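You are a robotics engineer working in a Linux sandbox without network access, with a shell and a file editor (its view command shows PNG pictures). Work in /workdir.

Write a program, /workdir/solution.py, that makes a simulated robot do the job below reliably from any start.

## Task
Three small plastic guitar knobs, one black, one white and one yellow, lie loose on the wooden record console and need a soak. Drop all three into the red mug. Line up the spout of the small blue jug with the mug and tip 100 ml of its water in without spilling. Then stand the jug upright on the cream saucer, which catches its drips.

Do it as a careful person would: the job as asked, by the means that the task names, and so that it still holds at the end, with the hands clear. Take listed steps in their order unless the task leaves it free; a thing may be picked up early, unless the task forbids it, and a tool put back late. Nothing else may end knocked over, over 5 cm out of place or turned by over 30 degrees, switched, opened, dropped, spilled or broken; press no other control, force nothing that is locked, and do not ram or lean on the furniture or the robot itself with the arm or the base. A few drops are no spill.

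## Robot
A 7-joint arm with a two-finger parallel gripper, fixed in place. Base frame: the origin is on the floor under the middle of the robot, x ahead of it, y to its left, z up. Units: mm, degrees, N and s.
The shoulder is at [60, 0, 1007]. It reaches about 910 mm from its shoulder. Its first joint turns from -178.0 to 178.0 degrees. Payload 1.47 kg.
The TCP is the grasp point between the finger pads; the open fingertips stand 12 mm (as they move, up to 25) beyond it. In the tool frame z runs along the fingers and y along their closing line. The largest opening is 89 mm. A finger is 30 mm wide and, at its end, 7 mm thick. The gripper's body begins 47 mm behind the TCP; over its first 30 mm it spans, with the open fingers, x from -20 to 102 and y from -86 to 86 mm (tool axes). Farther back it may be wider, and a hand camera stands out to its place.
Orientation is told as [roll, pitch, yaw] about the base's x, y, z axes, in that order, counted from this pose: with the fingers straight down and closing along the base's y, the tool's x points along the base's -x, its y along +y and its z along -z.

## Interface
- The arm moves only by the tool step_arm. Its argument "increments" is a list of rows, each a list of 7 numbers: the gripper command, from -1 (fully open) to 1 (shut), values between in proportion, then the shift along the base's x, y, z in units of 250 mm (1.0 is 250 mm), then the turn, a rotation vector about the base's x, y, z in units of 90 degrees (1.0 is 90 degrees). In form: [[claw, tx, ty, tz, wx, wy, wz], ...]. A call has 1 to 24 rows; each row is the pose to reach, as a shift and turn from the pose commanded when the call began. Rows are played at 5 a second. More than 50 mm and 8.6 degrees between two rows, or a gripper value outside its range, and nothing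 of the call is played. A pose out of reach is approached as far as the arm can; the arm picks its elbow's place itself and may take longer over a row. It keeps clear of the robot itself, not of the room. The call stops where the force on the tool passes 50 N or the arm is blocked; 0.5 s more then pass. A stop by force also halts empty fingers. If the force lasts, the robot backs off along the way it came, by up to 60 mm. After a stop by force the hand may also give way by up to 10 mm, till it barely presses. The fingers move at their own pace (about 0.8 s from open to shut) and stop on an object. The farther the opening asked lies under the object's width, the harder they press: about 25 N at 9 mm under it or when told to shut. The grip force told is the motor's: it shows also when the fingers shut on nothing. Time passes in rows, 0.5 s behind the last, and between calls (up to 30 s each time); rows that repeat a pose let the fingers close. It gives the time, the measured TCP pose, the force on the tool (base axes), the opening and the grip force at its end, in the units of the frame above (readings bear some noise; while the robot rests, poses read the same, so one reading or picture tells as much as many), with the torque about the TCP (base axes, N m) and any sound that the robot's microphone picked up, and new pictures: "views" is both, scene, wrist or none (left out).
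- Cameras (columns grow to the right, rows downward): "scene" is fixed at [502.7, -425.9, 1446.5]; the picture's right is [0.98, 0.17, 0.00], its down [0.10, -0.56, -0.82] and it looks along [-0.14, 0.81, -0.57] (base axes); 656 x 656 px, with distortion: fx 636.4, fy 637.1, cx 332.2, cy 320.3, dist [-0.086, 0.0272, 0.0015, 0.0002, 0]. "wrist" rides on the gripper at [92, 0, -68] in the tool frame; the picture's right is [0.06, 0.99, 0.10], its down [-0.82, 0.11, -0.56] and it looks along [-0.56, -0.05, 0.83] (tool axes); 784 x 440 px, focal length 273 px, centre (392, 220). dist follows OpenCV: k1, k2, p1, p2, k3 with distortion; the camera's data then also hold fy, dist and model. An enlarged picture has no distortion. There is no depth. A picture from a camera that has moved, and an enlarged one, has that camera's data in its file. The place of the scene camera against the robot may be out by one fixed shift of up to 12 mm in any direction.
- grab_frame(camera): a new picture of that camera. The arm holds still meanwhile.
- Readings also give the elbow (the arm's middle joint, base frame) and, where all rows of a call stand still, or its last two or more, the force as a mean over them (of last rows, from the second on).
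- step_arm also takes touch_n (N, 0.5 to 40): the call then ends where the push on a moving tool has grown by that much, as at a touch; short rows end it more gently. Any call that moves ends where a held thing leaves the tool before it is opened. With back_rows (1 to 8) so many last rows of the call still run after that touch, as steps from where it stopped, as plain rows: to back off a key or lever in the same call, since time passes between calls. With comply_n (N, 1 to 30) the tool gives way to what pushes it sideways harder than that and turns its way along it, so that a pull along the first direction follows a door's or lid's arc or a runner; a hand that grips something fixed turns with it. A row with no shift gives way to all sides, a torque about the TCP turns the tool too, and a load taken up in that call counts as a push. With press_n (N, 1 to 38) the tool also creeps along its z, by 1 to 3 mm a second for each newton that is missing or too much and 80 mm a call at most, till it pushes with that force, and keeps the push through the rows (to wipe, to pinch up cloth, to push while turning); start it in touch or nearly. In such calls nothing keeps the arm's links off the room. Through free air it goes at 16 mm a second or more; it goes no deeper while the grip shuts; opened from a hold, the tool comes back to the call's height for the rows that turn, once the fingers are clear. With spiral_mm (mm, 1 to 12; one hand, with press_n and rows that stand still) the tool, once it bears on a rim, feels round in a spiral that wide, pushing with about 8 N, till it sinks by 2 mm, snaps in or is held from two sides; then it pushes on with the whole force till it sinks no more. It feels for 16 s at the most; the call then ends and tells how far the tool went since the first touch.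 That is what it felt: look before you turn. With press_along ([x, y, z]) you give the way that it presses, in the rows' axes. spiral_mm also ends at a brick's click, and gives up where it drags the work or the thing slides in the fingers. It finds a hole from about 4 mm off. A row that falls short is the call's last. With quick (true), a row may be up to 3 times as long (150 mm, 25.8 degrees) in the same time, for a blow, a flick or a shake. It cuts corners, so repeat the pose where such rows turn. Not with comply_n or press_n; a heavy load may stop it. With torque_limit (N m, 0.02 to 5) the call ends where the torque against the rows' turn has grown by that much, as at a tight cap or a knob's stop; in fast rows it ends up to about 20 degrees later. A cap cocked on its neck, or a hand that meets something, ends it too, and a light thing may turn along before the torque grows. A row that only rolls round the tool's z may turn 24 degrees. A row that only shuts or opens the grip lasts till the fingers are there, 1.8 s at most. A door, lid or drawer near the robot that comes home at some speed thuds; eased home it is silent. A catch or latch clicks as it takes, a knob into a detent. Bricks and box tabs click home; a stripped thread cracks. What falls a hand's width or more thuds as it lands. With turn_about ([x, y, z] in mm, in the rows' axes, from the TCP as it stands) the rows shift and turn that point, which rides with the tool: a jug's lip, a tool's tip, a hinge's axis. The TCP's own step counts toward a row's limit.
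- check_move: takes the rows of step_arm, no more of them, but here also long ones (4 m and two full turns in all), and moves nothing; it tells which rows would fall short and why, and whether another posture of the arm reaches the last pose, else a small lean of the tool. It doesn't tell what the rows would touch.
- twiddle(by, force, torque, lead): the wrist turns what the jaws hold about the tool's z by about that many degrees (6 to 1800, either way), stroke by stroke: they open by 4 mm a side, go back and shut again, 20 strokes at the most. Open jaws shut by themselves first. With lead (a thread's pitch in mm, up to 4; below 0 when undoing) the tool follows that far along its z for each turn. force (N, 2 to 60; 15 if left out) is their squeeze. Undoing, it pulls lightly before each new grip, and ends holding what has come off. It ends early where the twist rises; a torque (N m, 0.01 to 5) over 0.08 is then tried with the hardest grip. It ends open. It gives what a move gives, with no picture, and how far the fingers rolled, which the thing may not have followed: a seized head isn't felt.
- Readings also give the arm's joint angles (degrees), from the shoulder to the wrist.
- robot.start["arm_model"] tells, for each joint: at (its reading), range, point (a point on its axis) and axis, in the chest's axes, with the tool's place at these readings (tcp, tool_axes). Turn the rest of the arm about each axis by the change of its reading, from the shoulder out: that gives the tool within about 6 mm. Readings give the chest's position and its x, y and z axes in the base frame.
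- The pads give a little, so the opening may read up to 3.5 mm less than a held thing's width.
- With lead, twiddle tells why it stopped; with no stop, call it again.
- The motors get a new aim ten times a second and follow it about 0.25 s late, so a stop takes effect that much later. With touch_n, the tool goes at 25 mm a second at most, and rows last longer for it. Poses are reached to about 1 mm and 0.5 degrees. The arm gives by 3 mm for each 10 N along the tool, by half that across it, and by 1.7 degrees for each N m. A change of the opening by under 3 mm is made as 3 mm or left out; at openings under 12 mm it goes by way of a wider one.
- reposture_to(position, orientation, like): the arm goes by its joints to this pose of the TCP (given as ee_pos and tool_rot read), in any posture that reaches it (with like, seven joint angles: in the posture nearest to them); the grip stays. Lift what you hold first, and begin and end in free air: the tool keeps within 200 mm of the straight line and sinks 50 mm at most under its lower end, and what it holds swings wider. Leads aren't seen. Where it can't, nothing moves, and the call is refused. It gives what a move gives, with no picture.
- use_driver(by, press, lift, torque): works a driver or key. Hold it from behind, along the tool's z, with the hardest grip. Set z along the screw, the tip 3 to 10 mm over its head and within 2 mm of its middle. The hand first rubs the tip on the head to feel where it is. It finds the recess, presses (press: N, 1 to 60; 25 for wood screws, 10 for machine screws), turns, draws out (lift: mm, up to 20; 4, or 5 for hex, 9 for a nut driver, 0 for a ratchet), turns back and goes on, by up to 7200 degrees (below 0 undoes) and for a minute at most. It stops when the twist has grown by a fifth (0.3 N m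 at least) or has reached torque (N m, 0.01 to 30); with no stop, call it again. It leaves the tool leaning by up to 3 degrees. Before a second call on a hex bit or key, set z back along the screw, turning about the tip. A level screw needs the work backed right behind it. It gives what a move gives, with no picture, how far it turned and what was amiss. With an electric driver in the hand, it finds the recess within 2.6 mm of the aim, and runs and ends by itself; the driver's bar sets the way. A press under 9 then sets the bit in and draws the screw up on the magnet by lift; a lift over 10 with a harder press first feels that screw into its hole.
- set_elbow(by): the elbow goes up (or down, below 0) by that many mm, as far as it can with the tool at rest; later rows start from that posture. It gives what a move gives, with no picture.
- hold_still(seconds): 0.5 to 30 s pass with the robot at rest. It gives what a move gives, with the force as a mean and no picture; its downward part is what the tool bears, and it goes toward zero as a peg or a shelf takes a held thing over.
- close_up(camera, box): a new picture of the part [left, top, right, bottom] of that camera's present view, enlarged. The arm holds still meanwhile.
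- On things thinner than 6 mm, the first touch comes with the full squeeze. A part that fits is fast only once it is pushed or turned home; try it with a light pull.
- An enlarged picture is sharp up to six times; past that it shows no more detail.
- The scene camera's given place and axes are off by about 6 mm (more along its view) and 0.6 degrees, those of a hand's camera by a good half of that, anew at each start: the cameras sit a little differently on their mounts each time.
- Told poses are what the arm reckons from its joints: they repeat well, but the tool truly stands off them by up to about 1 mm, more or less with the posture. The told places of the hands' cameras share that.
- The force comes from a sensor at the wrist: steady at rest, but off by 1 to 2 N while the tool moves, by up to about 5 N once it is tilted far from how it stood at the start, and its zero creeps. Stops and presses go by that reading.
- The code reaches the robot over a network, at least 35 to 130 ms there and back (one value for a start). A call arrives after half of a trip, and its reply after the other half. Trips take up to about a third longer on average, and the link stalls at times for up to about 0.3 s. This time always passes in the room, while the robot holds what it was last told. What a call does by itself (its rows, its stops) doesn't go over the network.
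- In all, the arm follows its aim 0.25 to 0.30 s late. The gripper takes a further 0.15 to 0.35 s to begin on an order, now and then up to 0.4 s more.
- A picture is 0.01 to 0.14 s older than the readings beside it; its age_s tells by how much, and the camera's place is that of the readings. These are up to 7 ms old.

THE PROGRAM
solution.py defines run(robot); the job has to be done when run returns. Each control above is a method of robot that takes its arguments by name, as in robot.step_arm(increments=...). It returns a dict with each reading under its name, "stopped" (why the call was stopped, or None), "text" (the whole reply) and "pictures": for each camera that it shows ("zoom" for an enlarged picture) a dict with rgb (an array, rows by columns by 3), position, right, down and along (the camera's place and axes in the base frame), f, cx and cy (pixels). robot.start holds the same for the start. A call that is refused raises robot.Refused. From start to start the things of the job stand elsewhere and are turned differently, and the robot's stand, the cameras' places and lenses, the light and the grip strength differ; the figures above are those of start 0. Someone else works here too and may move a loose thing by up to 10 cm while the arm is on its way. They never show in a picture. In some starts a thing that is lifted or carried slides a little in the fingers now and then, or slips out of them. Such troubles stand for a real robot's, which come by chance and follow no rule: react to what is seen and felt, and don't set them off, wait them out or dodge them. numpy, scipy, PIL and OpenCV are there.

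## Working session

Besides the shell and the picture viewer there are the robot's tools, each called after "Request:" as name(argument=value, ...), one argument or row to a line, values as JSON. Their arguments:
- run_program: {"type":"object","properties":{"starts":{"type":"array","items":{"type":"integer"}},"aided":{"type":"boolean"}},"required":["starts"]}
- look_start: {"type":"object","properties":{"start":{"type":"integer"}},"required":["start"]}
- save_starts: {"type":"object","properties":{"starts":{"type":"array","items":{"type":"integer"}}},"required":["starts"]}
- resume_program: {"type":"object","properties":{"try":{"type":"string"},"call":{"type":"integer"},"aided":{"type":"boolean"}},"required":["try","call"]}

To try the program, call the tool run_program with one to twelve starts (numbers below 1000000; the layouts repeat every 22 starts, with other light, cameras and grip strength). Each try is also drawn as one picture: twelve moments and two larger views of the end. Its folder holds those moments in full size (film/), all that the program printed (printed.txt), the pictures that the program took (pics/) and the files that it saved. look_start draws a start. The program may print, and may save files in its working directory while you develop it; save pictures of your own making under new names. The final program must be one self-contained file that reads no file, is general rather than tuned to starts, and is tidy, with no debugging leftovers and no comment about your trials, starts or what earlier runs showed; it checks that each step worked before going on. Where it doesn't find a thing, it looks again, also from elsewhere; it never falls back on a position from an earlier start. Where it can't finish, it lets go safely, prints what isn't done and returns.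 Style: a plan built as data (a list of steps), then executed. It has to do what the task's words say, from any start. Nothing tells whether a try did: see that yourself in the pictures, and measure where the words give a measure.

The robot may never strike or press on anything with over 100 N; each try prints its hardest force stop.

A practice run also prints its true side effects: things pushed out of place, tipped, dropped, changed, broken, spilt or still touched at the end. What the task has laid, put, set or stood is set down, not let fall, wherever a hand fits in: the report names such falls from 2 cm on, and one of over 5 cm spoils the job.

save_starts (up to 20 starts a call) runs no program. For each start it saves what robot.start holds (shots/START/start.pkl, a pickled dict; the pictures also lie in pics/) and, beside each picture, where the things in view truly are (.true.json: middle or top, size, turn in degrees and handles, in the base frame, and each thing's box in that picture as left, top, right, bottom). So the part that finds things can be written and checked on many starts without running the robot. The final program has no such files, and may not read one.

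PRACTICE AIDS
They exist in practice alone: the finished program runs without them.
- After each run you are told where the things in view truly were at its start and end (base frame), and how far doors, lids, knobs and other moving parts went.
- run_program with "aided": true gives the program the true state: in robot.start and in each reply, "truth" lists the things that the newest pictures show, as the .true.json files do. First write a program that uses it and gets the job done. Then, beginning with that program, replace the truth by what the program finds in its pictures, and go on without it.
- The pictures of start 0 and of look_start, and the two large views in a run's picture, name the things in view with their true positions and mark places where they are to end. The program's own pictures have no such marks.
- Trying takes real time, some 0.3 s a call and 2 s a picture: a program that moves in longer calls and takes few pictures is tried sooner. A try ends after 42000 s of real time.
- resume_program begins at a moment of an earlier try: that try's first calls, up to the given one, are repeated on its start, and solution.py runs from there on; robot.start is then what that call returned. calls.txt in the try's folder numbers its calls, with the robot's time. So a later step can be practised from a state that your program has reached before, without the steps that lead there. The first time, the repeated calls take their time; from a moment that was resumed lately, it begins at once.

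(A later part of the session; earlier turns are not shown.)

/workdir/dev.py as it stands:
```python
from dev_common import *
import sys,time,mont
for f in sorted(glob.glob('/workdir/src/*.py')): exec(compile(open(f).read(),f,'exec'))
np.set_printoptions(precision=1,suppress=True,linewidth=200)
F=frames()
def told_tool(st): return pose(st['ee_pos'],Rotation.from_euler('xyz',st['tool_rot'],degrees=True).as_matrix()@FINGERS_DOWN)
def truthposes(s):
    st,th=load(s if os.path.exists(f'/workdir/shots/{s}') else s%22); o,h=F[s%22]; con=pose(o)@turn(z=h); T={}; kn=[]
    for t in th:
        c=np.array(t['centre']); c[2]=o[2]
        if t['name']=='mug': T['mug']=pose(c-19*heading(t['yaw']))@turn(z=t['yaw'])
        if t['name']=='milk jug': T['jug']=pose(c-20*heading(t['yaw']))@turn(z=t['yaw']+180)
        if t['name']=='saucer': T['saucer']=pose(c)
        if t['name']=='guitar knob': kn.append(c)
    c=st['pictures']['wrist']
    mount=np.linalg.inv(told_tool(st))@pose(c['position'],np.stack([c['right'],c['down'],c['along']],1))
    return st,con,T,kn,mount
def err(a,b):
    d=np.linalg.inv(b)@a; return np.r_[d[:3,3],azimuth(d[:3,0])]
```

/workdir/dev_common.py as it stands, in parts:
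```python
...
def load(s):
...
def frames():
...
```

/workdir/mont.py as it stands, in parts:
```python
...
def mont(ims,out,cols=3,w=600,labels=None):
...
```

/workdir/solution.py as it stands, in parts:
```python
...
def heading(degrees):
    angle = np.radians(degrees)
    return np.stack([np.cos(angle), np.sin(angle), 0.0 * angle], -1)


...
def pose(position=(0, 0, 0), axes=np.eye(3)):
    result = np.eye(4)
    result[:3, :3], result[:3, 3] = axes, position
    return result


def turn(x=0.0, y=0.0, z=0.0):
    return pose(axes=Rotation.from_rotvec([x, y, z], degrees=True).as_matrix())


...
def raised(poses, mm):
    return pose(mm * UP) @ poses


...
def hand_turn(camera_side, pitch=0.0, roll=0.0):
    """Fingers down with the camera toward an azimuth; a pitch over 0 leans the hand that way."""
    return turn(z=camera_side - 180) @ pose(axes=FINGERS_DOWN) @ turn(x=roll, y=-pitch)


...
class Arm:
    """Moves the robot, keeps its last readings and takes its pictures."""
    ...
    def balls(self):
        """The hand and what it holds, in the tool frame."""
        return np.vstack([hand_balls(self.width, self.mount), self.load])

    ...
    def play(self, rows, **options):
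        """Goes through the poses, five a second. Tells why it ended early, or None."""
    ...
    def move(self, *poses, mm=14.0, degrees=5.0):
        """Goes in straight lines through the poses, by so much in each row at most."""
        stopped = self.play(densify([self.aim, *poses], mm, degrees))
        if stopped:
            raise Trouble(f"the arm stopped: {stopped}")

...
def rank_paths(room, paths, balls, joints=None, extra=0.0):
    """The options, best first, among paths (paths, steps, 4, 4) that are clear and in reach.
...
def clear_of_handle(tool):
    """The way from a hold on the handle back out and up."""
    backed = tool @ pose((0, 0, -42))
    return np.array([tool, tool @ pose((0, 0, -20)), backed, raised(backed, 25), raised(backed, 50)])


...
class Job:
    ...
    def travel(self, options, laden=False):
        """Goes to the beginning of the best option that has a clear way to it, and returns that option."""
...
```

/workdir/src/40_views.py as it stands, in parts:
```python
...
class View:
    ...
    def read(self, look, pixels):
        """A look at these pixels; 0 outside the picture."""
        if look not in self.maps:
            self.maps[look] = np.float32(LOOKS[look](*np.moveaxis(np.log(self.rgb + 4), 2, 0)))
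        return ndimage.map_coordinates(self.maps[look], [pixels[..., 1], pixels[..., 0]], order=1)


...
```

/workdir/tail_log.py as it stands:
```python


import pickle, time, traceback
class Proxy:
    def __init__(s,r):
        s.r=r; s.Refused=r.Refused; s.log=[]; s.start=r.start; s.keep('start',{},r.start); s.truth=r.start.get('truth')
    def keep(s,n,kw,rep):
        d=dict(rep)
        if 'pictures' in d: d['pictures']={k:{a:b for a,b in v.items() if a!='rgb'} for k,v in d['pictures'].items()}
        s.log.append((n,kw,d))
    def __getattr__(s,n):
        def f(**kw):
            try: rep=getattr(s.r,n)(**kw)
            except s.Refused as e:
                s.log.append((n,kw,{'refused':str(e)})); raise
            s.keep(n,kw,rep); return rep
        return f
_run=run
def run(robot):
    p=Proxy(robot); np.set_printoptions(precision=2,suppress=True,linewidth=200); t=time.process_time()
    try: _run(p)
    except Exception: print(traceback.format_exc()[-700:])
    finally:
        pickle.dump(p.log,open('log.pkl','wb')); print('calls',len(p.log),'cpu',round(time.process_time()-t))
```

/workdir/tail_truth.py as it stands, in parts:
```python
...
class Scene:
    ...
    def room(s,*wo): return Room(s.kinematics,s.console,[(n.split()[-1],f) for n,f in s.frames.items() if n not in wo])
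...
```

Request:
run_program(
  starts=[29,3],
  aided=true,
)

```text
start 29: the program ran to its end; ended at 135 s after 98 calls; force stops 0; side effects: none; picture: runs/011_start29/film.png
truly, at the start (base frame, mm): guitar knob middle [206.0, 336.0, 768.0], turned -68.0 degrees; mug middle [299.0, 522.0, 808.0], turned -119.0 degrees; guitar knob middle [246.0, 323.0, 768.0], turned 27.0 degrees; guitar knob middle [153.0, 404.0, 768.0], turned 158.0 degrees; milk jug middle [382.0, 277.0, 810.0], turned -83.0 degrees; saucer middle [508.0, 445.0, 770.0], turned 148.0 degrees; record washer felt lips middle [216.0, 599.0, 923.0], slid to -0.0 (shut 0.0, open 4.0); record washer suction arm middle [254.0, 642.0, 930.0], turned to 0.0 degrees (shut 0.0, open 50.0); record washer platter middle [71.0, 714.0, 903.0], turned to -0.0 degrees (shut 0.0, open 360.0); record washer middle [86.0, 701.0, 866.0], turned -41.0 degrees
truly, at the end (base frame, mm): mug middle [299.0, 522.0, 808.0], turned -119.0 degrees; milk jug middle [523.0, 432.0, 817.0], turned -40.0 degrees; saucer middle [508.0, 445.0, 770.0], turned 148.0 degrees; record washer felt lips middle [216.0, 599.0, 923.0], slid to -0.0 (shut 0.0, open 4.0); record washer suction arm middle [254.0, 642.0, 930.0], turned to 0.0 degrees (shut 0.0, open 50.0); record washer middle [86.0, 701.0, 866.0], turned -41.0 degrees; record washer platter middle [71.0, 714.0, 903.0], turned to -0.0 degrees (shut 0.0, open 360.0); mixer phono mute button middle [540.0, 248.0, 819.0], slid to -0.0 (shut 0.0, open 3.0); mixer phono pan knob middle [572.0, 276.0, 825.0], turned to 135.0 degrees (shut 0.0, open 270.0); mixer phono tone knob middle [601.0, 309.0, 825.0], turned to 135.0 degrees (shut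 0.0, open 270.0); mixer phono gain knob middle [630.0, 342.0, 825.0], turned to 135.0 degrees (shut 0.0, open 270.0); mixer phono fader middle [471.0, 162.0, 823.0], slid to 0.0 (shut 0.0, open 70.0); mixer tape mute button middle [579.0, 214.0, 819.0], slid to -0.0 (shut 0.0, open 3.0); mixer tape pan knob middle [610.0, 242.0, 825.0], turned to 135.0 degrees (shut 0.0, open 270.0); mixer tape tone knob middle [640.0, 275.0, 825.0], turned to 135.0 degrees (shut 0.0, open 270.0); mixer tape fader middle [510.0, 128.0, 823.0], slid to 0.0 (shut 0.0, open 70.0)
truly, parts that move: record washer felt lips slides from 0 (shut) to 4 (open) mm: -0 at the start, -0 to -0 on the way, -0 at the end; record washer suction arm turns from 0 (shut) to 50 (open) degrees: 0 at the start, 0 to 0 on the way, 0 at the end; record washer platter turns from 0 (shut) to 360 (open) degrees: -0 at the start, -0 to -0 on the way, -0 at the end; mixer phono mute button slides from 0 (shut) to 3 (open) mm: -0 at the start, -0 to -0 on the way, -0 at the end; mixer phono fader slides from 0 (shut) to 70 (open) mm: 0 at the start, 0 to 0 on the way, 0 at the end; mixer phono pan knob turns from 0 (shut) to 270 (open) degrees: 135 at the start, 135 to 135 on the way, 135 at the end; mixer phono tone knob turns from 0 (shut) to 270 (open) degrees: 135 at the start, 135 to 135 on the way, 135 at the end; mixer phono gain knob turns from 0 (shut) to 270 (open) degrees: 135 at the start, 135 to 135 on the way, 135 at the end
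0 knob touch -2.2 18.4 False 18.4
1 knob touch -2.2 18.4 False 18.4
2 knob touch -0.7 17.6 False 17.6
hold (0, 35) 2.6
drift [-0.  0.  1. -0. -0.  0. -0.] [170.   0.  38.] [ 0.04  0.27 -3.42]
[-0.06  0.19 -2.68]
land True 0.6
calls 99 cpu 3

start 3: the program ran to its end; ended at 153 s after 90 calls; force stops 0; side effects: milk jug tipped; spilled 143 ml or g; saucer was pushed out of place; milk jug is still touched; something was spilt; picture: runs/011_start3/film.png
truly, at the start (base frame, mm): guitar knob middle [434.0, 312.0, 759.0], turned -163.0 degrees; mug middle [569.0, 519.0, 800.0], turned -130.0 degrees; guitar knob middle [506.0, 314.0, 759.0], turned -162.0 degrees; guitar knob middle [327.0, 392.0, 759.0], turned 120.0 degrees; milk jug middle [319.0, 281.0, 802.0], turned -65.0 degrees; saucer middle [668.0, 356.0, 762.0], turned -134.0 degrees; mixer phono fader middle [512.0, 63.0, 815.0], slid to 0.0 (shut 0.0, open 70.0); mixer tape fader middle [544.0, 22.0, 815.0], slid to 0.0 (shut 0.0, open 70.0); mixer synth fader middle [576.0, -18.0, 815.0], slid to 0.0 (shut 0.0, open 70.0); mixer drums fader middle [609.0, -59.0, 815.0], slid to 0.0 (shut 0.0, open 70.0); mixer phono mute button middle [595.0, 135.0, 811.0], slid to -0.0 (shut 0.0, open 3.0); mixer tape mute button middle [628.0, 94.0, 811.0], slid to -0.0 (shut 0.0, open 3.0); mixer mic fader middle [641.0, -100.0, 815.0], slid to 0.0 (shut 0.0, open 70.0); mixer synth mute button middle [660.0, 54.0, 811.0], slid to -0.0 (shut 0.0, open 3.0); mixer phono pan knob middle [632.0, 157.0, 817.0], turned to 135.0 degrees (shut 0.0, open 270.0); mixer tape pan knob middle [664.0, 116.0, 817.0], turned to 135.0 degrees (shut 0.0, open 270.0)
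truly, at the end (base frame, mm): guitar knob middle [564.0, 521.0, 766.0], turned 133.0 degrees; mug middle [569.0, 519.0, 800.0], turned -130.0 degrees; guitar knob middle [601.0, 530.0, 766.0], turned -128.0 degrees; guitar knob middle [579.0, 542.0, 769.0], turned -54.0 degrees; milk jug middle [667.0, 312.0, 821.0], turned -78.0 degrees; saucer middle [667.0, 349.0, 775.0], turned -136.0 degrees; mixer phono gain knob middle [701.0, 212.0, 817.0], turned to 135.0 degrees (shut 0.0, open 270.0); mixer phono tone knob middle [666.0, 185.0, 817.0], turned to 135.0 degrees (shut 0.0, open 270.0); mixer tape gain knob middle [733.0, 171.0, 817.0], turned to 135.0 degrees (shut 0.0, open 270.0); mixer phono pan knob middle [632.0, 157.0, 817.0], turned to 135.0 degrees (shut 0.0, open 270.0); mixer tape tone knob middle [698.0, 144.0, 817.0], turned to 135.0 degrees (shut 0.0, open 270.0); mixer tape pan knob middle [664.0, 116.0, 817.0], turned to 135.0 degrees (shut 0.0, open 270.0); mixer phono mute button middle [595.0, 135.0, 811.0], slid to -0.0 (shut 0.0, open 3.0); mixer synth gain knob middle [765.0, 130.0, 817.0], turned to 135.0 degrees (shut 0.0, open 270.0); mixer synth tone knob middle [730.0, 103.0, 817.0], turned to 135.0 degrees (shut 0.0, open 270.0); mixer tape mute button middle [628.0, 94.0, 811.0], slid to -0.0 (shut 0.0, open 3.0)
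truly, parts that move: mixer phono fader slides from 0 (shut) to 70 (open) mm: 0 at the start, 0 to 0 on the way, 0 at the end; mixer tape fader slides from 0 (shut) to 70 (open) mm: 0 at the start, 0 to 0 on the way, 0 at the end; mixer synth fader slides from 0 (shut) to 70 (open) mm: 0 at the start, 0 to 0 on the way, 0 at the end; mixer drums fader slides from 0 (shut) to 70 (open) mm: 0 at the start, 0 to 0 on the way, 0 at the end; mixer phono mute button slides from 0 (shut) to 3 (open) mm: -0 at the start, -0 to -0 on the way, -0 at the end; mixer tape mute button slides from 0 (shut) to 3 (open) mm: -0 at the start, -0 to -0 on the way, -0 at the end; mixer mic fader slides from 0 (shut) to 70 (open) mm: 0 at the start, 0 to 0 on the way, 0 at the end; mixer synth mute button slides from 0 (shut) to 3 (open) mm: -0 at the start, -0 to -0 on the way, -0 at the end
refused it found no way there; nothing moved
0 knob touch -2.0 17.6 False 16.4
1 knob touch -2.0 17.6 False 17.6
2 knob touch -0.5 16.8 False 16.8
hold (180, -8) 4.5
drift [-0.  0.  0. -0. -0.  1.  0.] [270.   0.  38.] [-2.63 -2.93 -2.  ]
[-0.04 -0.4  -3.19]
Traceback (most recent call last):
  File "solution.py", line 895, in run
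    try: _run(p)
         ~~~~^^^
  File "solution.py", line 847, in run
    job.jug()
    ~~~~~~~^^
  File "solution.py", line 832, in jug
    arm.move(*way.path[:-1], mm=14, degrees=4)
    ~~~~~~~~^^^^^^^^^^^^^^^^^^^^^^^^^^^^^^^^^^
  File "solution.py", line 494, in move
    stopped = self.play(densify([self.aim, *poses], mm, degrees))
  File "solution.py", line 488, in play
    raise Trouble("the arm fell short of its aim")
<run_path>.Trouble: the arm fell short of its aim

calls 91 cpu 6
```

```bash
cd /workdir && cat > dev_log.py <<'EOF'
from dev import *
def getlog(run):
    d=glob.glob(f'/workdir/runs/{run}')[0]; L=pickle.load(open(d+'/log.pkl','rb'))
    for i,(n,kw,r) in enumerate(L):
        for k,p in r.get('pictures',{}).items(): p['rgb']=cv2.imread(f'{d}/pics/{i:03d}_{k}.png')[:,:,::-1].copy()
    return L
def show(L,a=0,b=999):
    for i,(n,kw,r) in list(enumerate(L))[a:b]:
        j=[(t['centre'],t['yaw'],t['tilt']) for t in r.get('truth',[]) if t['name']=='milk jug']
        print(i,n[:6],kw.get('camera',len(kw.get('increments',[]))),*(r[k] for k in ('time_s','ee_pos','tool_rot','width','gripper_force','contact_force','stopped','refused') if r.get(k) is not None),*(j if r.get('pictures') else []))
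def pics(L,idx,cols=3,w=600):
    mont.mont([list(L[i][2]['pictures'].values())[0]['rgb'][:,:,::-1].copy() for i in idx],'/workdir/v/m.jpg',cols,w,[str(i) for i in idx])
if __name__=='__main__':
    L=getlog(sys.argv[1]); a,b=int(sys.argv[2]),int(sys.argv[3]); show(L,a,b)
    idx=[i for i in range(a,min(b,len(L))) if L[i][2].get('pictures')]
    if idx: pics(L,idx[:12],4 if len(idx)>6 else 3,440 if len(idx)>6 else 560)
EOF
python3 dev_log.py 011_start3 62 99
```

```text
[ WARN:0@0.310] global loadsave.cpp:275 findDecoder imread_('/workdir/runs/011_start3/pics/005_wrist.png'): can't open/read file: check file path/integrity
Traceback (most recent call last):
  File "/workdir/dev_log.py", line 14, in <module>
    L=getlog(sys.argv[1]); a,b=int(sys.argv[2]),int(sys.argv[3]); show(L,a,b)
  File "/workdir/dev_log.py", line 5, in getlog
    for k,p in r.get('pictures',{}).items(): p['rgb']=cv2.imread(f'{d}/pics/{i:03d}_{k}.png')[:,:,::-1].copy()
                                                      ~~~~~~~~~~~~~~~~~~~~~~~~~~~~~~~~~~~~~~~^^^^^^^^^^
TypeError: 'NoneType' object is not subscriptable
```

View /workdir/v/m.jpg

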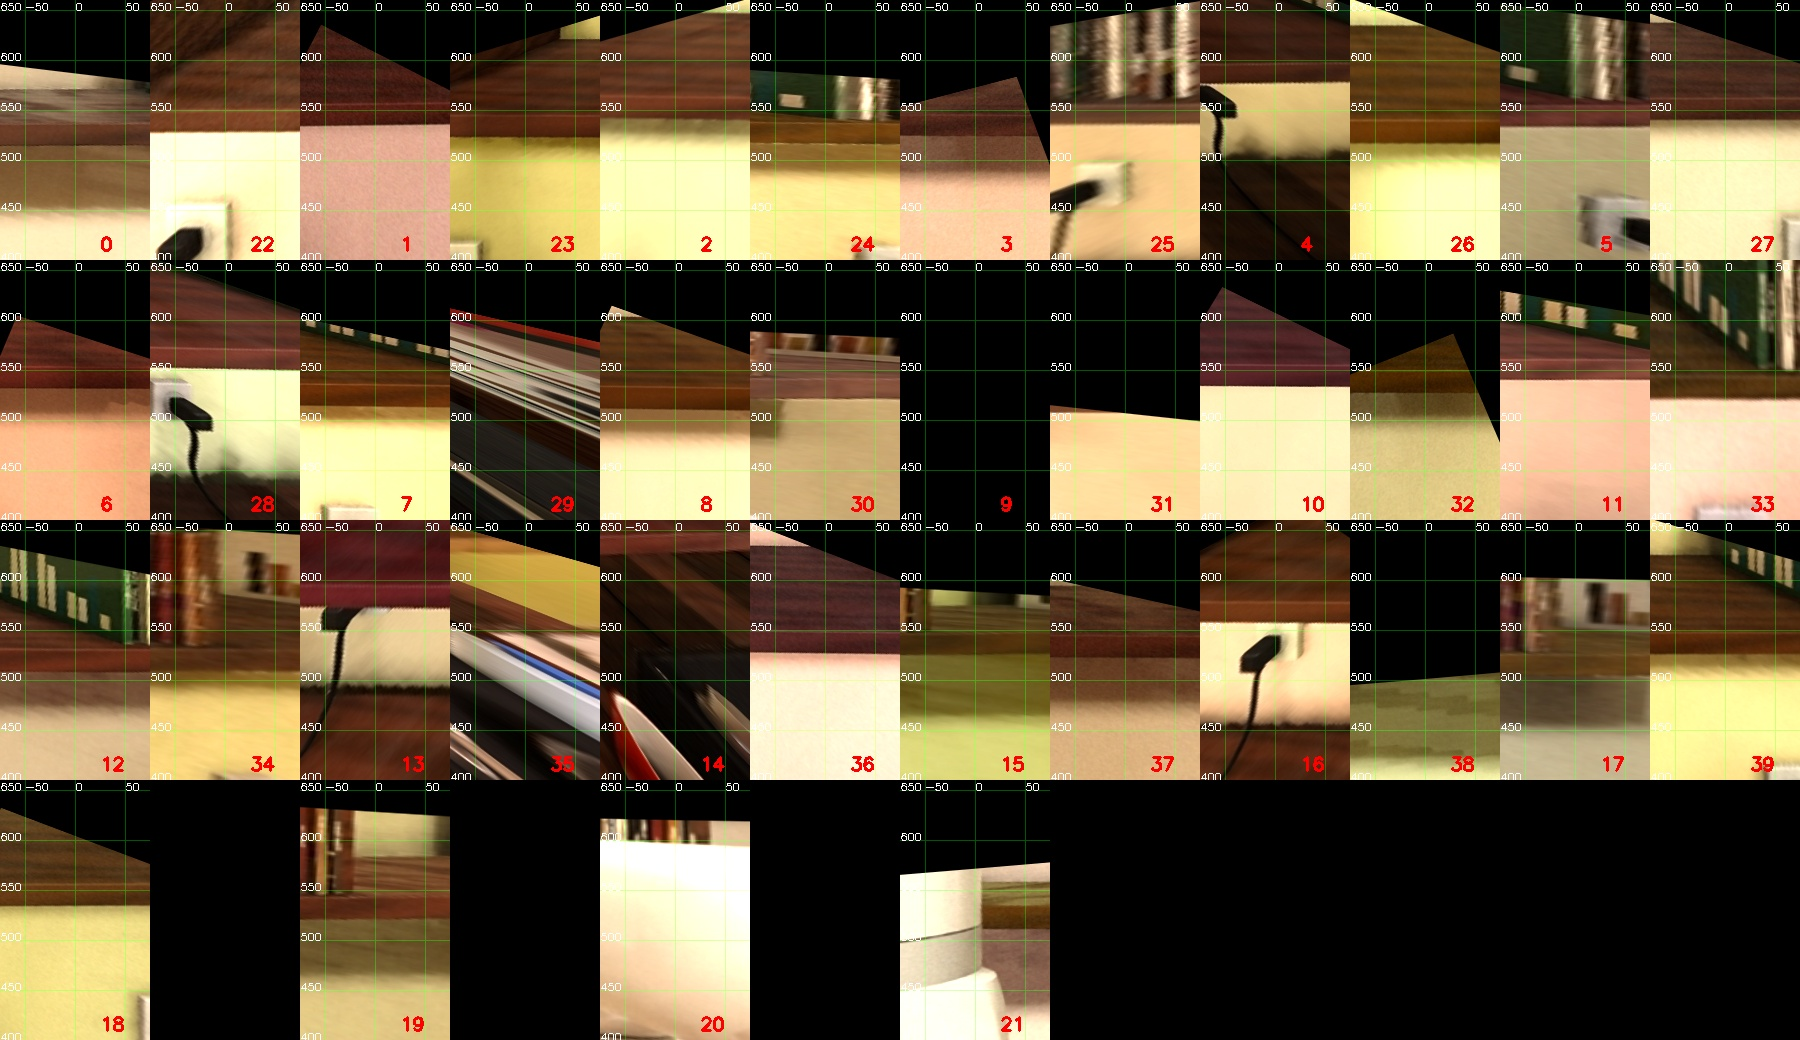

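```bash
cd /workdir && python3 - <<'EOF'
s=open('dev_log.py').read()
s=s.replace("""    for i,(n,kw,r) in enumerate(L):
        for k,p""","""    i=-1
    for n,kw,r in L:
        i+='refused' not in r
        for k,p""")
open('dev_log.py','w').write(s)
EOF
python3 dev_log.py 011_start3 62 99 && head -8 runs/011_start3/calls.txt
```

```text
[ WARN:0@0.257] global loadsave.cpp:275 findDecoder imread_('/workdir/runs/011_start3/pics/004_wrist.png'): can't open/read file: check file path/integrity
Traceback (most recent call last):
  File "/workdir/dev_log.py", line 16, in <module>
    L=getlog(sys.argv[1]); a,b=int(sys.argv[2]),int(sys.argv[3]); show(L,a,b)
  File "/workdir/dev_log.py", line 7, in getlog
    for k,p in r.get('pictures',{}).items(): p['rgb']=cv2.imread(f'{d}/pics/{i:03d}_{k}.png')[:,:,::-1].copy()
                                                      ~~~~~~~~~~~~~~~~~~~~~~~~~~~~~~~~~~~~~~~^^^^^^^^^^
TypeError: 'NoneType' object is not subscriptable
```

```bash
cd /workdir && head -12 runs/011_start3/calls.txt | cut -c1-200; ls runs/011_start3/pics | grep png | tr '\n' ' '; python3 -c "
import pickle
L=pickle.load(open('runs/011_start3/log.pkl','rb'))
print([(i,n[:4]) for i,(n,kw,r) in enumerate(L) if r.get('pictures') or 'refused' in r])"
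```

```text
1 1.6 s reposture_to
2 3.9 s reposture_to
3 6.2 s reposture_to
4 6.3 s grab_frame
5 8.2 s reposture_to
6 8.4 s grab_frame
7 12.8 s reposture_to
8 12.9 s grab_frame
9 14.6 s step_arm
10 15.9 s reposture_to
11 16.0 s grab_frame
12 16.2 s close_up
000_scene.png 000_wrist.png 006_wrist.png 008_wrist.png 011_wrist.png 014_wrist.png 015_zoom.png 024_wrist.png 025_zoom.png 034_wrist.png 035_zoom.png 044_wrist.png 045_zoom.png 053_wrist.png 054_zoom.png 063_wrist.png 064_zoom.png 073_wrist.png 074_zoom.png 077_wrist.png 079_zoom.png 081_wrist.png 082_zoom.png 088_wrist.png 089_zoom.png 095_wrist.png 096_zoom.png 100_wrist.png 101_zoom.png 104_wrist.png 105_zoom.png [(0, 'star'), (1, 'repo'), (5, 'grab'), (7, 'grab'), (9, 'grab'), (12, 'grab'), (13, 'clos'), (20, 'grab'), (21, 'clos'), (28, 'grab'), (29, 'clos'), (36, 'grab'), (37, 'clos'), (44, 'grab'), (45, 'clos'), (52, 'grab'), (53, 'clos'), (60, 'grab'), (61, 'clos'), (64, 'grab'), (65, 'clos'), (67, 'grab'), (68, 'clos'), (72, 'grab'), (73, 'clos'), (77, 'grab'), (78, 'clos'), (81, 'grab'), (82, 'clos'), (85, 'grab'), (86, 'clos')]
```

```bash
cd /workdir && python3 - <<'EOF'
s=open('dev_log.py').read()
a=s.index("    i=-1"); b=s.index("    return L")
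s=s[:a]+"""    fs=iter(sorted(glob.glob(d+'/pics/*.png'),key=lambda f:(int(f.split('/')[-1].split('_')[0]),f)))
    for n,kw,r in L:
        for k,p in sorted(r.get('pictures',{}).items()):
            f=next(fs); assert k in f,(k,f); p['rgb']=cv2.imread(f)[:,:,::-1].copy()
"""+s[b:]
open('dev_log.py','w').write(s)
EOF
python3 dev_log.py 011_start3 60 99
```

```text
60 grab_f wrist ([319.0, 281.0, 802.0], -65.0, 0)
61 close_ scene ([319.0, 281.0, 802.0], -65.0, 0)
62 step_a 13 92.2 [337.1, 243.8, 829.4] [0.0, 8.1, 115.0] 38.4 0.0 [0.1, 0.3, 0.2]
63 step_a 2 93.6 [336.8, 243.3, 829.2] [0.0, 8.1, 115.0] 12.5 27.8 [0.6, 0.0, 0.1]
64 grab_f wrist ([319.0, 281.0, 802.0], -64.0, 0)
65 close_ scene ([319.0, 281.0, 802.0], -64.0, 0)
66 step_a 12 97.0 [337.1, 243.6, 941.6] [0.0, 8.1, 115.0] 12.5 28.2 [0.1, 0.3, -3.3]
67 grab_f wrist ([335.0, 247.0, 870.0], -65.0, 69)
68 close_ wrist ([335.0, 247.0, 870.0], -65.0, 69)
69 step_a 24 102.8 [463.9, 451.6, 961.8] [0.2, 28.6, -160.3] 12.5 27.9 [0.3, 0.0, -3.3]
70 step_a 24 108.3 [580.1, 635.8, 941.5] [-0.4, 45.7, -89.8] 13.2 27.9 [-3.0, -3.2, -2.1]
71 hold_s 0 109.9 [580.5, 636.1, 941.8] [-0.3, 45.8, -89.8] 13.2 28.3 [-2.6, -2.8, -2.1]
72 grab_f wrist ([572.0, 665.0, 879.0], -18.0, 93)
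73 close_ scene ([572.0, 665.0, 879.0], -18.0, 93)
74 step_a 21 115.0 [581.9, 625.3, 946.1] [0.4, 57.6, -89.6] 13.2 27.9 [-2.1, -1.8, -3.7]
75 step_a 14 118.5 [581.4, 617.1, 952.1] [-0.1, 66.3, -90.3] 13.6 28.2 [-0.8, -0.8, -3.4]
76 step_a 14 121.9 [581.9, 606.1, 955.9] [-0.5, 74.1, -90.8] 13.6 27.7 [0.0, -0.5, -3.6]
77 grab_f wrist ([571.0, 659.0, 912.0], -67.0, 118)
78 close_ scene ([571.0, 659.0, 912.0], -67.0, 118)
79 step_a 11 125.0 [581.5, 596.6, 957.9] [0.0, 80.1, -90.0] 13.6 27.9 [-0.1, -0.6, -3.8]
80 hold_s 0 128.6 [581.4, 596.7, 958.2] [0.0, 80.1, -90.0] 13.6 28.2 [-0.1, -0.6, -3.9]
81 grab_f wrist ([571.0, 654.0, 920.0], -71.0, 124)
82 close_ wrist ([571.0, 654.0, 920.0], -71.0, 124)
83 step_a 18 133.4 [580.5, 637.1, 941.4] [0.0, 46.2, -90.0] 13.2 28.3 [0.0, -0.5, -3.1]
84 hold_s 0 135.0 [580.7, 636.9, 941.8] [0.1, 46.1, -90.0] 13.2 27.9 [-0.1, -0.2, -3.2]
85 grab_f wrist ([570.0, 663.0, 878.0], 2.0, 90)
86 close_ wrist ([570.0, 663.0, 878.0], 2.0, 90)
87 step_a 4 136.7 [571.3, 623.2, 979.7] [0.0, 46.1, -90.1] 13.2 27.7 [0.1, -0.7, -3.3]
88 step_a 23 142.0 [599.5, 506.3, 997.5] [0.1, 33.0, -152.6] 13.2 28.3 [0.2, 0.1, -2.8]
89 step_a 23 147.2 [626.6, 389.4, 955.7] [0.1, 19.7, 144.6] 13.2 28.3 [0.0, 0.5, -2.5]
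90 step_a 23 152.5 [673.5, 293.0, 881.1] [-1.4, 7.6, 89.8] 13.6 28.4 [0.1, -2.9, 30.8]
```

View /workdir/v/m.jpg

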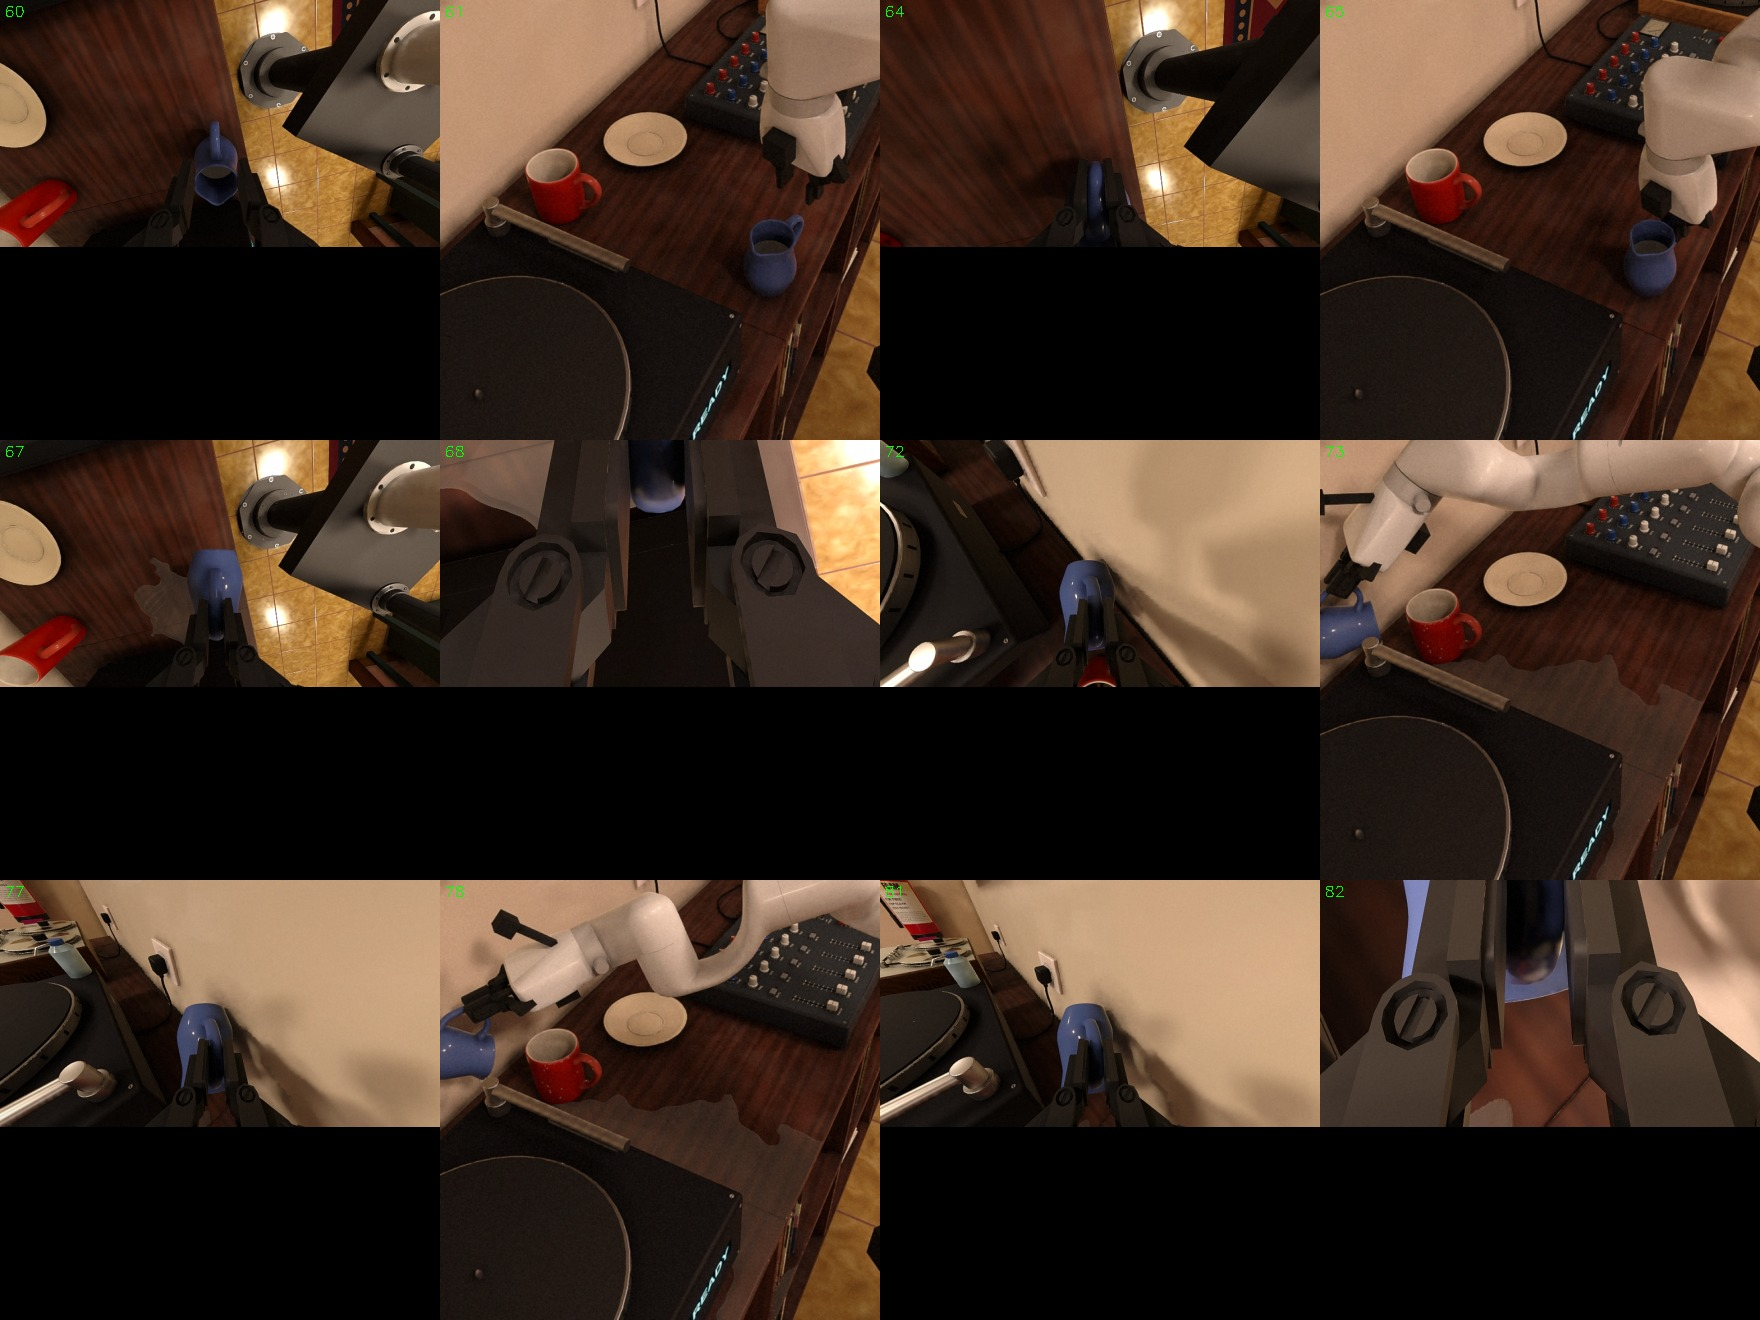

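```bash
cd /workdir && sed -n 56,64p runs/011_start3/calls.txt; cat > exp1.py <<'EOF'


def run(robot):
    arm=Arm(robot); job=Job(robot); arm=job.arm; sc=job.scene
    def jugnow():
        r=robot.grab_frame(camera='scene'); t=[t for t in r['truth'] if t['name']=='milk jug'][0]
        c=np.array(t['centre']); c[2]=sc.z
        sc.frames['jug']=pose(c-20*heading(t['yaw']))@turn(z=t['yaw']+180); return t['tilt']
    arm.grip(38)
    for side,L,x,z in [(180,-8,-61,78),(0,0,-61,76),(0,0,-55,66),(0,0,-58,84),(0,20,-64,78),(0,35,-66,79),(0,45,-67,79),(0,45,-62,74),(0,75,-68,66)]:
        grip=pose((x,0,z))@turn(y=-L)@hand_turn(side); g=sc.frames['jug']@grip
        path=clear_of_handle(g)[::-1]
        o=rank_paths(sc.room('jug'),[path],arm.balls())
        if not o: print('no',side,L); continue
        job.travel(o); arm.move(*path,mm=9); arm.grip(0); 
        def tq():
            r=robot.hold_still(seconds=0.5); return (np.array(r['ft_torque'])@sc.frames['jug'][:3,1]).round(2), r['mean force'][2]
        out=[tq()]
        for d in (2,4,6,8):
            arm.play(np.array([raised(g,-d)])); arm.aim=raised(g,-d); out.append(tq())
            if out[-1][1]>25: break
        arm.move(g); arm.grip(22); arm.grip(0)
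        arm.move(raised(g,12),mm=3); up=tq(); robot.hold_still(seconds=3)
        t=[t for t in robot.grab_frame(camera='scene')['truth'] if t['name']=='milk jug'][0]
        print(side,L,x,z,arm.width,' '.join(f'{a}/{b:.0f}' for a,b in out),'up',*up,t['tilt'])
        arm.move(g,mm=3); arm.grip(38); arm.move(*path[::-1]); jugnow()
EOF
cat src/*.py tail_truth.py exp1.py tail_log.py > solution.py
```

```text
56 80.1 s step_arm
57 81.5 s step_arm
58 88.7 s reposture_to
59 88.8 s grab_frame
60 88.9 s close_up
61 92.2 s step_arm
62 93.6 s step_arm
63 93.8 s grab_frame
64 93.9 s close_up
```

Request:
run_program(
  starts=[3],
  aided=true,
)

```text
start 3: the program ran to its end; ended at 54 s after 36 calls; force stops 0; side effects: milk jug is still touched; picture: runs/012_start3/film.png
truly, at the start (base frame, mm): guitar knob middle [434.0, 312.0, 759.0], turned -163.0 degrees; mug middle [569.0, 519.0, 800.0], turned -130.0 degrees; guitar knob middle [506.0, 314.0, 759.0], turned -162.0 degrees; guitar knob middle [327.0, 392.0, 759.0], turned 120.0 degrees; milk jug middle [319.0, 281.0, 802.0], turned -65.0 degrees; saucer middle [668.0, 356.0, 762.0], turned -134.0 degrees; mixer phono fader middle [512.0, 63.0, 815.0], slid to 0.0 (shut 0.0, open 70.0); mixer tape fader middle [544.0, 22.0, 815.0], slid to 0.0 (shut 0.0, open 70.0); mixer synth fader middle [576.0, -18.0, 815.0], slid to 0.0 (shut 0.0, open 70.0); mixer drums fader middle [609.0, -59.0, 815.0], slid to 0.0 (shut 0.0, open 70.0); mixer phono mute button middle [595.0, 135.0, 811.0], slid to -0.0 (shut 0.0, open 3.0); mixer tape mute button middle [628.0, 94.0, 811.0], slid to -0.0 (shut 0.0, open 3.0); mixer mic fader middle [641.0, -100.0, 815.0], slid to 0.0 (shut 0.0, open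 70.0); mixer synth mute button middle [660.0, 54.0, 811.0], slid to -0.0 (shut 0.0, open 3.0); mixer phono pan knob middle [632.0, 157.0, 817.0], turned to 135.0 degrees (shut 0.0, open 270.0); mixer tape pan knob middle [664.0, 116.0, 817.0], turned to 135.0 degrees (shut 0.0, open 270.0)
truly, at the end (base frame, mm): guitar knob middle [434.0, 312.0, 759.0], turned -163.0 degrees; mug middle [569.0, 519.0, 800.0], turned -130.0 degrees; guitar knob middle [506.0, 314.0, 759.0], turned -162.0 degrees; guitar knob middle [327.0, 392.0, 759.0], turned 120.0 degrees; milk jug middle [320.0, 282.0, 803.0], turned -64.0 degrees; saucer middle [668.0, 356.0, 762.0], turned -134.0 degrees; mixer phono mute button middle [595.0, 135.0, 811.0], slid to -0.0 (shut 0.0, open 3.0); record sleeve middle [443.0, 314.0, 567.0], turned -52.0 degrees; record sleeve middle [439.0, 326.0, 567.0], turned -52.0 degrees; record sleeve middle [413.0, 354.0, 567.0], turned -52.0 degrees; record sleeve middle [402.0, 369.0, 567.0], turned -52.0 degrees; mixer phono pan knob middle [632.0, 157.0, 817.0], turned to 135.0 degrees (shut 0.0, open 270.0); record washer felt lips middle [340.0, 538.0, 915.0], slid to -0.0 (shut 0.0, open 4.0); mixer phono tone knob middle [666.0, 185.0, 817.0], turned to 135.0 degrees (shut 0.0, open 270.0); record washer suction arm middle [384.0, 574.0, 922.0], turned to 0.0 degrees (shut 0.0, open 50.0); mixer tape pan knob middle [664.0, 116.0, 817.0], turned to 135.0 degrees (shut 0.0, open 270.0)
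truly, parts that move: mixer phono fader slides from 0 (shut) to 70 (open) mm: 0 at the start, 0 to 0 on the way, 0 at the end; mixer tape fader slides from 0 (shut) to 70 (open) mm: 0 at the start, 0 to 0 on the way, 0 at the end; mixer synth fader slides from 0 (shut) to 70 (open) mm: 0 at the start, 0 to 0 on the way, 0 at the end; mixer drums fader slides from 0 (shut) to 70 (open) mm: 0 at the start, 0 to 0 on the way, 0 at the end; mixer phono mute button slides from 0 (shut) to 3 (open) mm: -0 at the start, -0 to -0 on the way, -0 at the end; mixer tape mute button slides from 0 (shut) to 3 (open) mm: -0 at the start, -0 to -0 on the way, -0 at the end; mixer mic fader slides from 0 (shut) to 70 (open) mm: 0 at the start, 0 to 0 on the way, 0 at the end; mixer synth mute button slides from 0 (shut) to 3 (open) mm: -0 at the start, -0 to -0 on the way, -0 at the end
180 -8 -61 78 12.5 0.05/0 0.03/5 0.16/8 0.08/11 -0.05/10 up 0.04 -1.57 7
Traceback (most recent call last):
  File "solution.py", line 921, in run
    try: _run(p)
         ~~~~^^^
  File "solution.py", line 894, in run
    arm.play(np.array([raised(g,-d)])); arm.aim=raised(g,-d); out.append(tq())
    ~~~~~~~~^^^^^^^^^^^^^^^^^^^^^^^^^^
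  File "solution.py", line 488, in play
    raise Trouble("the arm fell short of its aim")
<run_path>.Trouble: the arm fell short of its aim

calls 37 cpu 0
```

```bash
cd /workdir && python3 - <<'EOF'
import pickle
L=pickle.load(open('runs/012_start3/log.pkl','rb'))
for n,kw,r in L[27:]:
    if 'ee_pos' in r: print(n[:4],r['ee_pos'],r['tool_rot'],r['width'],r['contact_force'],r['ft_torque'])
s=open('exp1.py').read()
a=s.index("        out=[tq()]"); b=s.index("        arm.move(raised(g,12)")
s=s[:a]+"        out=[tq()]\n"+s[b:]
s=s.replace("arm.move(raised(g,12),mm=3); up=tq(); robot.hold_still(seconds=3)","arm.move(raised(g,4),mm=2); out.append(tq()); arm.move(raised(g,12),mm=3); up=tq(); robot.hold_still(seconds=3)")
open('exp1.py','w').write(s)
EOF
cat src/*.py tail_truth.py exp1.py tail_log.py > solution.py
```

```text
step [335.1, 245.3, 828.2] [-0.1, -0.1, -65.0] 38.4 [0.2, 0.0, 0.1] [0.01, 0.03, 0.0]
step [335.1, 245.3, 828.3] [-0.1, -0.1, -65.0] 12.5 [0.7, -0.2, 0.1] [0.02, 0.04, -0.02]
hold [335.1, 245.4, 828.3] [0.0, -0.2, -65.0] 12.5 [0.3, 0.2, 0.0] [0.02, 0.12, 0.0]
step [335.8, 245.6, 828.3] [-0.1, -0.2, -64.9] 12.5 [-1.3, -3.3, 4.9] [-0.04, 0.07, 0.07]
hold [335.8, 245.7, 828.3] [-0.1, -0.2, -64.9] 12.5 [-1.0, -3.4, 4.8] [-0.04, 0.11, 0.07]
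step [337.1, 245.8, 827.2] [-0.1, -0.2, -65.0] 12.5 [-0.7, -4.1, 6.5] [-0.07, 0.03, 0.06]
hold [337.1, 245.8, 827.2] [-0.1, -0.2, -65.0] 12.5 [-0.5, -3.9, 6.6] [-0.09, 0.08, 0.06]
step [337.4, 245.6, 826.9] [0.0, -0.3, -65.0] 12.5 [0.2, -6.0, 10.1] [-0.14, 0.09, 0.05]
hold [337.5, 245.5, 826.8] [0.0, -0.3, -65.0] 12.5 [0.2, -6.0, 10.0] [-0.12, 0.07, 0.07]
step [338.6, 244.8, 825.7] [-0.1, -0.3, -65.1] 12.7 [0.6, -7.8, 12.8] [-0.2, 0.1, 0.1]
```

Request:
run_program(
  starts=[3],
  aided=true,
)

```text
start 3: the program ran to its end; ended at 200 s after 128 calls; force stops 0; side effects: none; picture: runs/013_start3/film.png
truly, at the start (base frame, mm): guitar knob middle [434.0, 312.0, 759.0], turned -163.0 degrees; mug middle [569.0, 519.0, 800.0], turned -130.0 degrees; guitar knob middle [506.0, 314.0, 759.0], turned -162.0 degrees; guitar knob middle [327.0, 392.0, 759.0], turned 120.0 degrees; milk jug middle [319.0, 281.0, 802.0], turned -65.0 degrees; saucer middle [668.0, 356.0, 762.0], turned -134.0 degrees; mixer phono fader middle [512.0, 63.0, 815.0], slid to 0.0 (shut 0.0, open 70.0); mixer tape fader middle [544.0, 22.0, 815.0], slid to 0.0 (shut 0.0, open 70.0); mixer synth fader middle [576.0, -18.0, 815.0], slid to 0.0 (shut 0.0, open 70.0); mixer drums fader middle [609.0, -59.0, 815.0], slid to 0.0 (shut 0.0, open 70.0); mixer phono mute button middle [595.0, 135.0, 811.0], slid to -0.0 (shut 0.0, open 3.0); mixer tape mute button middle [628.0, 94.0, 811.0], slid to -0.0 (shut 0.0, open 3.0); mixer mic fader middle [641.0, -100.0, 815.0], slid to 0.0 (shut 0.0, open 70.0); mixer synth mute button middle [660.0, 54.0, 811.0], slid to -0.0 (shut 0.0, open 3.0); mixer phono pan knob middle [632.0, 157.0, 817.0], turned to 135.0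 degrees (shut 0.0, open 270.0); mixer tape pan knob middle [664.0, 116.0, 817.0], turned to 135.0 degrees (shut 0.0, open 270.0)
truly, at the end (base frame, mm): guitar knob middle [434.0, 312.0, 759.0], turned -163.0 degrees; mug middle [569.0, 519.0, 800.0], turned -130.0 degrees; guitar knob middle [506.0, 314.0, 759.0], turned -162.0 degrees; guitar knob middle [327.0, 392.0, 759.0], turned 120.0 degrees; milk jug middle [323.0, 277.0, 802.0], turned -67.0 degrees; saucer middle [668.0, 356.0, 762.0], turned -134.0 degrees; mixer phono mute button middle [595.0, 135.0, 811.0], slid to -0.0 (shut 0.0, open 3.0); mixer phono pan knob middle [632.0, 157.0, 817.0], turned to 135.0 degrees (shut 0.0, open 270.0); mixer tape mute button middle [628.0, 94.0, 811.0], slid to -0.0 (shut 0.0, open 3.0); mixer phono tone knob middle [666.0, 185.0, 817.0], turned to 135.0 degrees (shut 0.0, open 270.0); mixer tape pan knob middle [664.0, 116.0, 817.0], turned to 135.0 degrees (shut 0.0, open 270.0); mixer synth mute button middle [660.0, 54.0, 811.0], slid to -0.0 (shut 0.0, open 3.0); record sleeve middle [443.0, 314.0, 567.0], turned -52.0 degrees; record washer felt lips middle [340.0, 538.0, 915.0], slid to -0.0 (shut 0.0, open 4.0); record sleeve middle [439.0, 326.0, 567.0], turned -52.0 degrees; mixer phono gain knob middle [701.0, 212.0, 817.0], turned to 135.0 degrees (shut 0.0, open 270.0)
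truly, parts that move: mixer phono fader slides from 0 (shut) to 70 (open) mm: 0 at the start, 0 to 0 on the way, 0 at the end; mixer tape fader slides from 0 (shut) to 70 (open) mm: 0 at the start, 0 to 0 on the way, 0 at the end; mixer synth fader slides from 0 (shut) to 70 (open) mm: 0 at the start, 0 to 0 on the way, 0 at the end; mixer drums fader slides from 0 (shut) to 70 (open) mm: 0 at the start, 0 to 0 on the way, 0 at the end; mixer phono mute button slides from 0 (shut) to 3 (open) mm: -0 at the start, -0 to -0 on the way, -0 at the end; mixer tape mute button slides from 0 (shut) to 3 (open) mm: -0 at the start, -0 to -0 on the way, -0 at the end; mixer mic fader slides from 0 (shut) to 70 (open) mm: 0 at the start, 0 to 0 on the way, 0 at the end; mixer synth mute button slides from 0 (shut) to 3 (open) mm: -0 at the start, -0 to -0 on the way, -0 at the end
180 -8 -61 78 12.5 0.01/-0 0.1/-2 up -0.07 -0.59 8
0 0 -61 76 12.5 -0.05/0 -0.05/-1 up 0.07 -1.65 8
0 0 -55 66 12.5 0.01/0 -0.0/-2 up -0.05 -1.25 9
0 0 -58 84 12.5 -0.01/0 0.19/-4 up 0.2 -3.8 0
0 20 -64 78 12.5 -0.05/-1 -0.03/-2 up -0.06 -0.9 9
0 35 -66 79 12.5 -0.12/-1 0.05/-4 up 0.1 -4.24 0
0 45 -67 79 12.5 -0.17/-1 0.11/-4 up 0.08 -4.4 0
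0 45 -62 74 12.0 -0.18/-1 0.05/-5 up 0.04 -4.52 0
0 75 -68 66 12.0 -0.18/-1 0.01/-5 up 0.03 -5.0 0
calls 129 cpu 1
```

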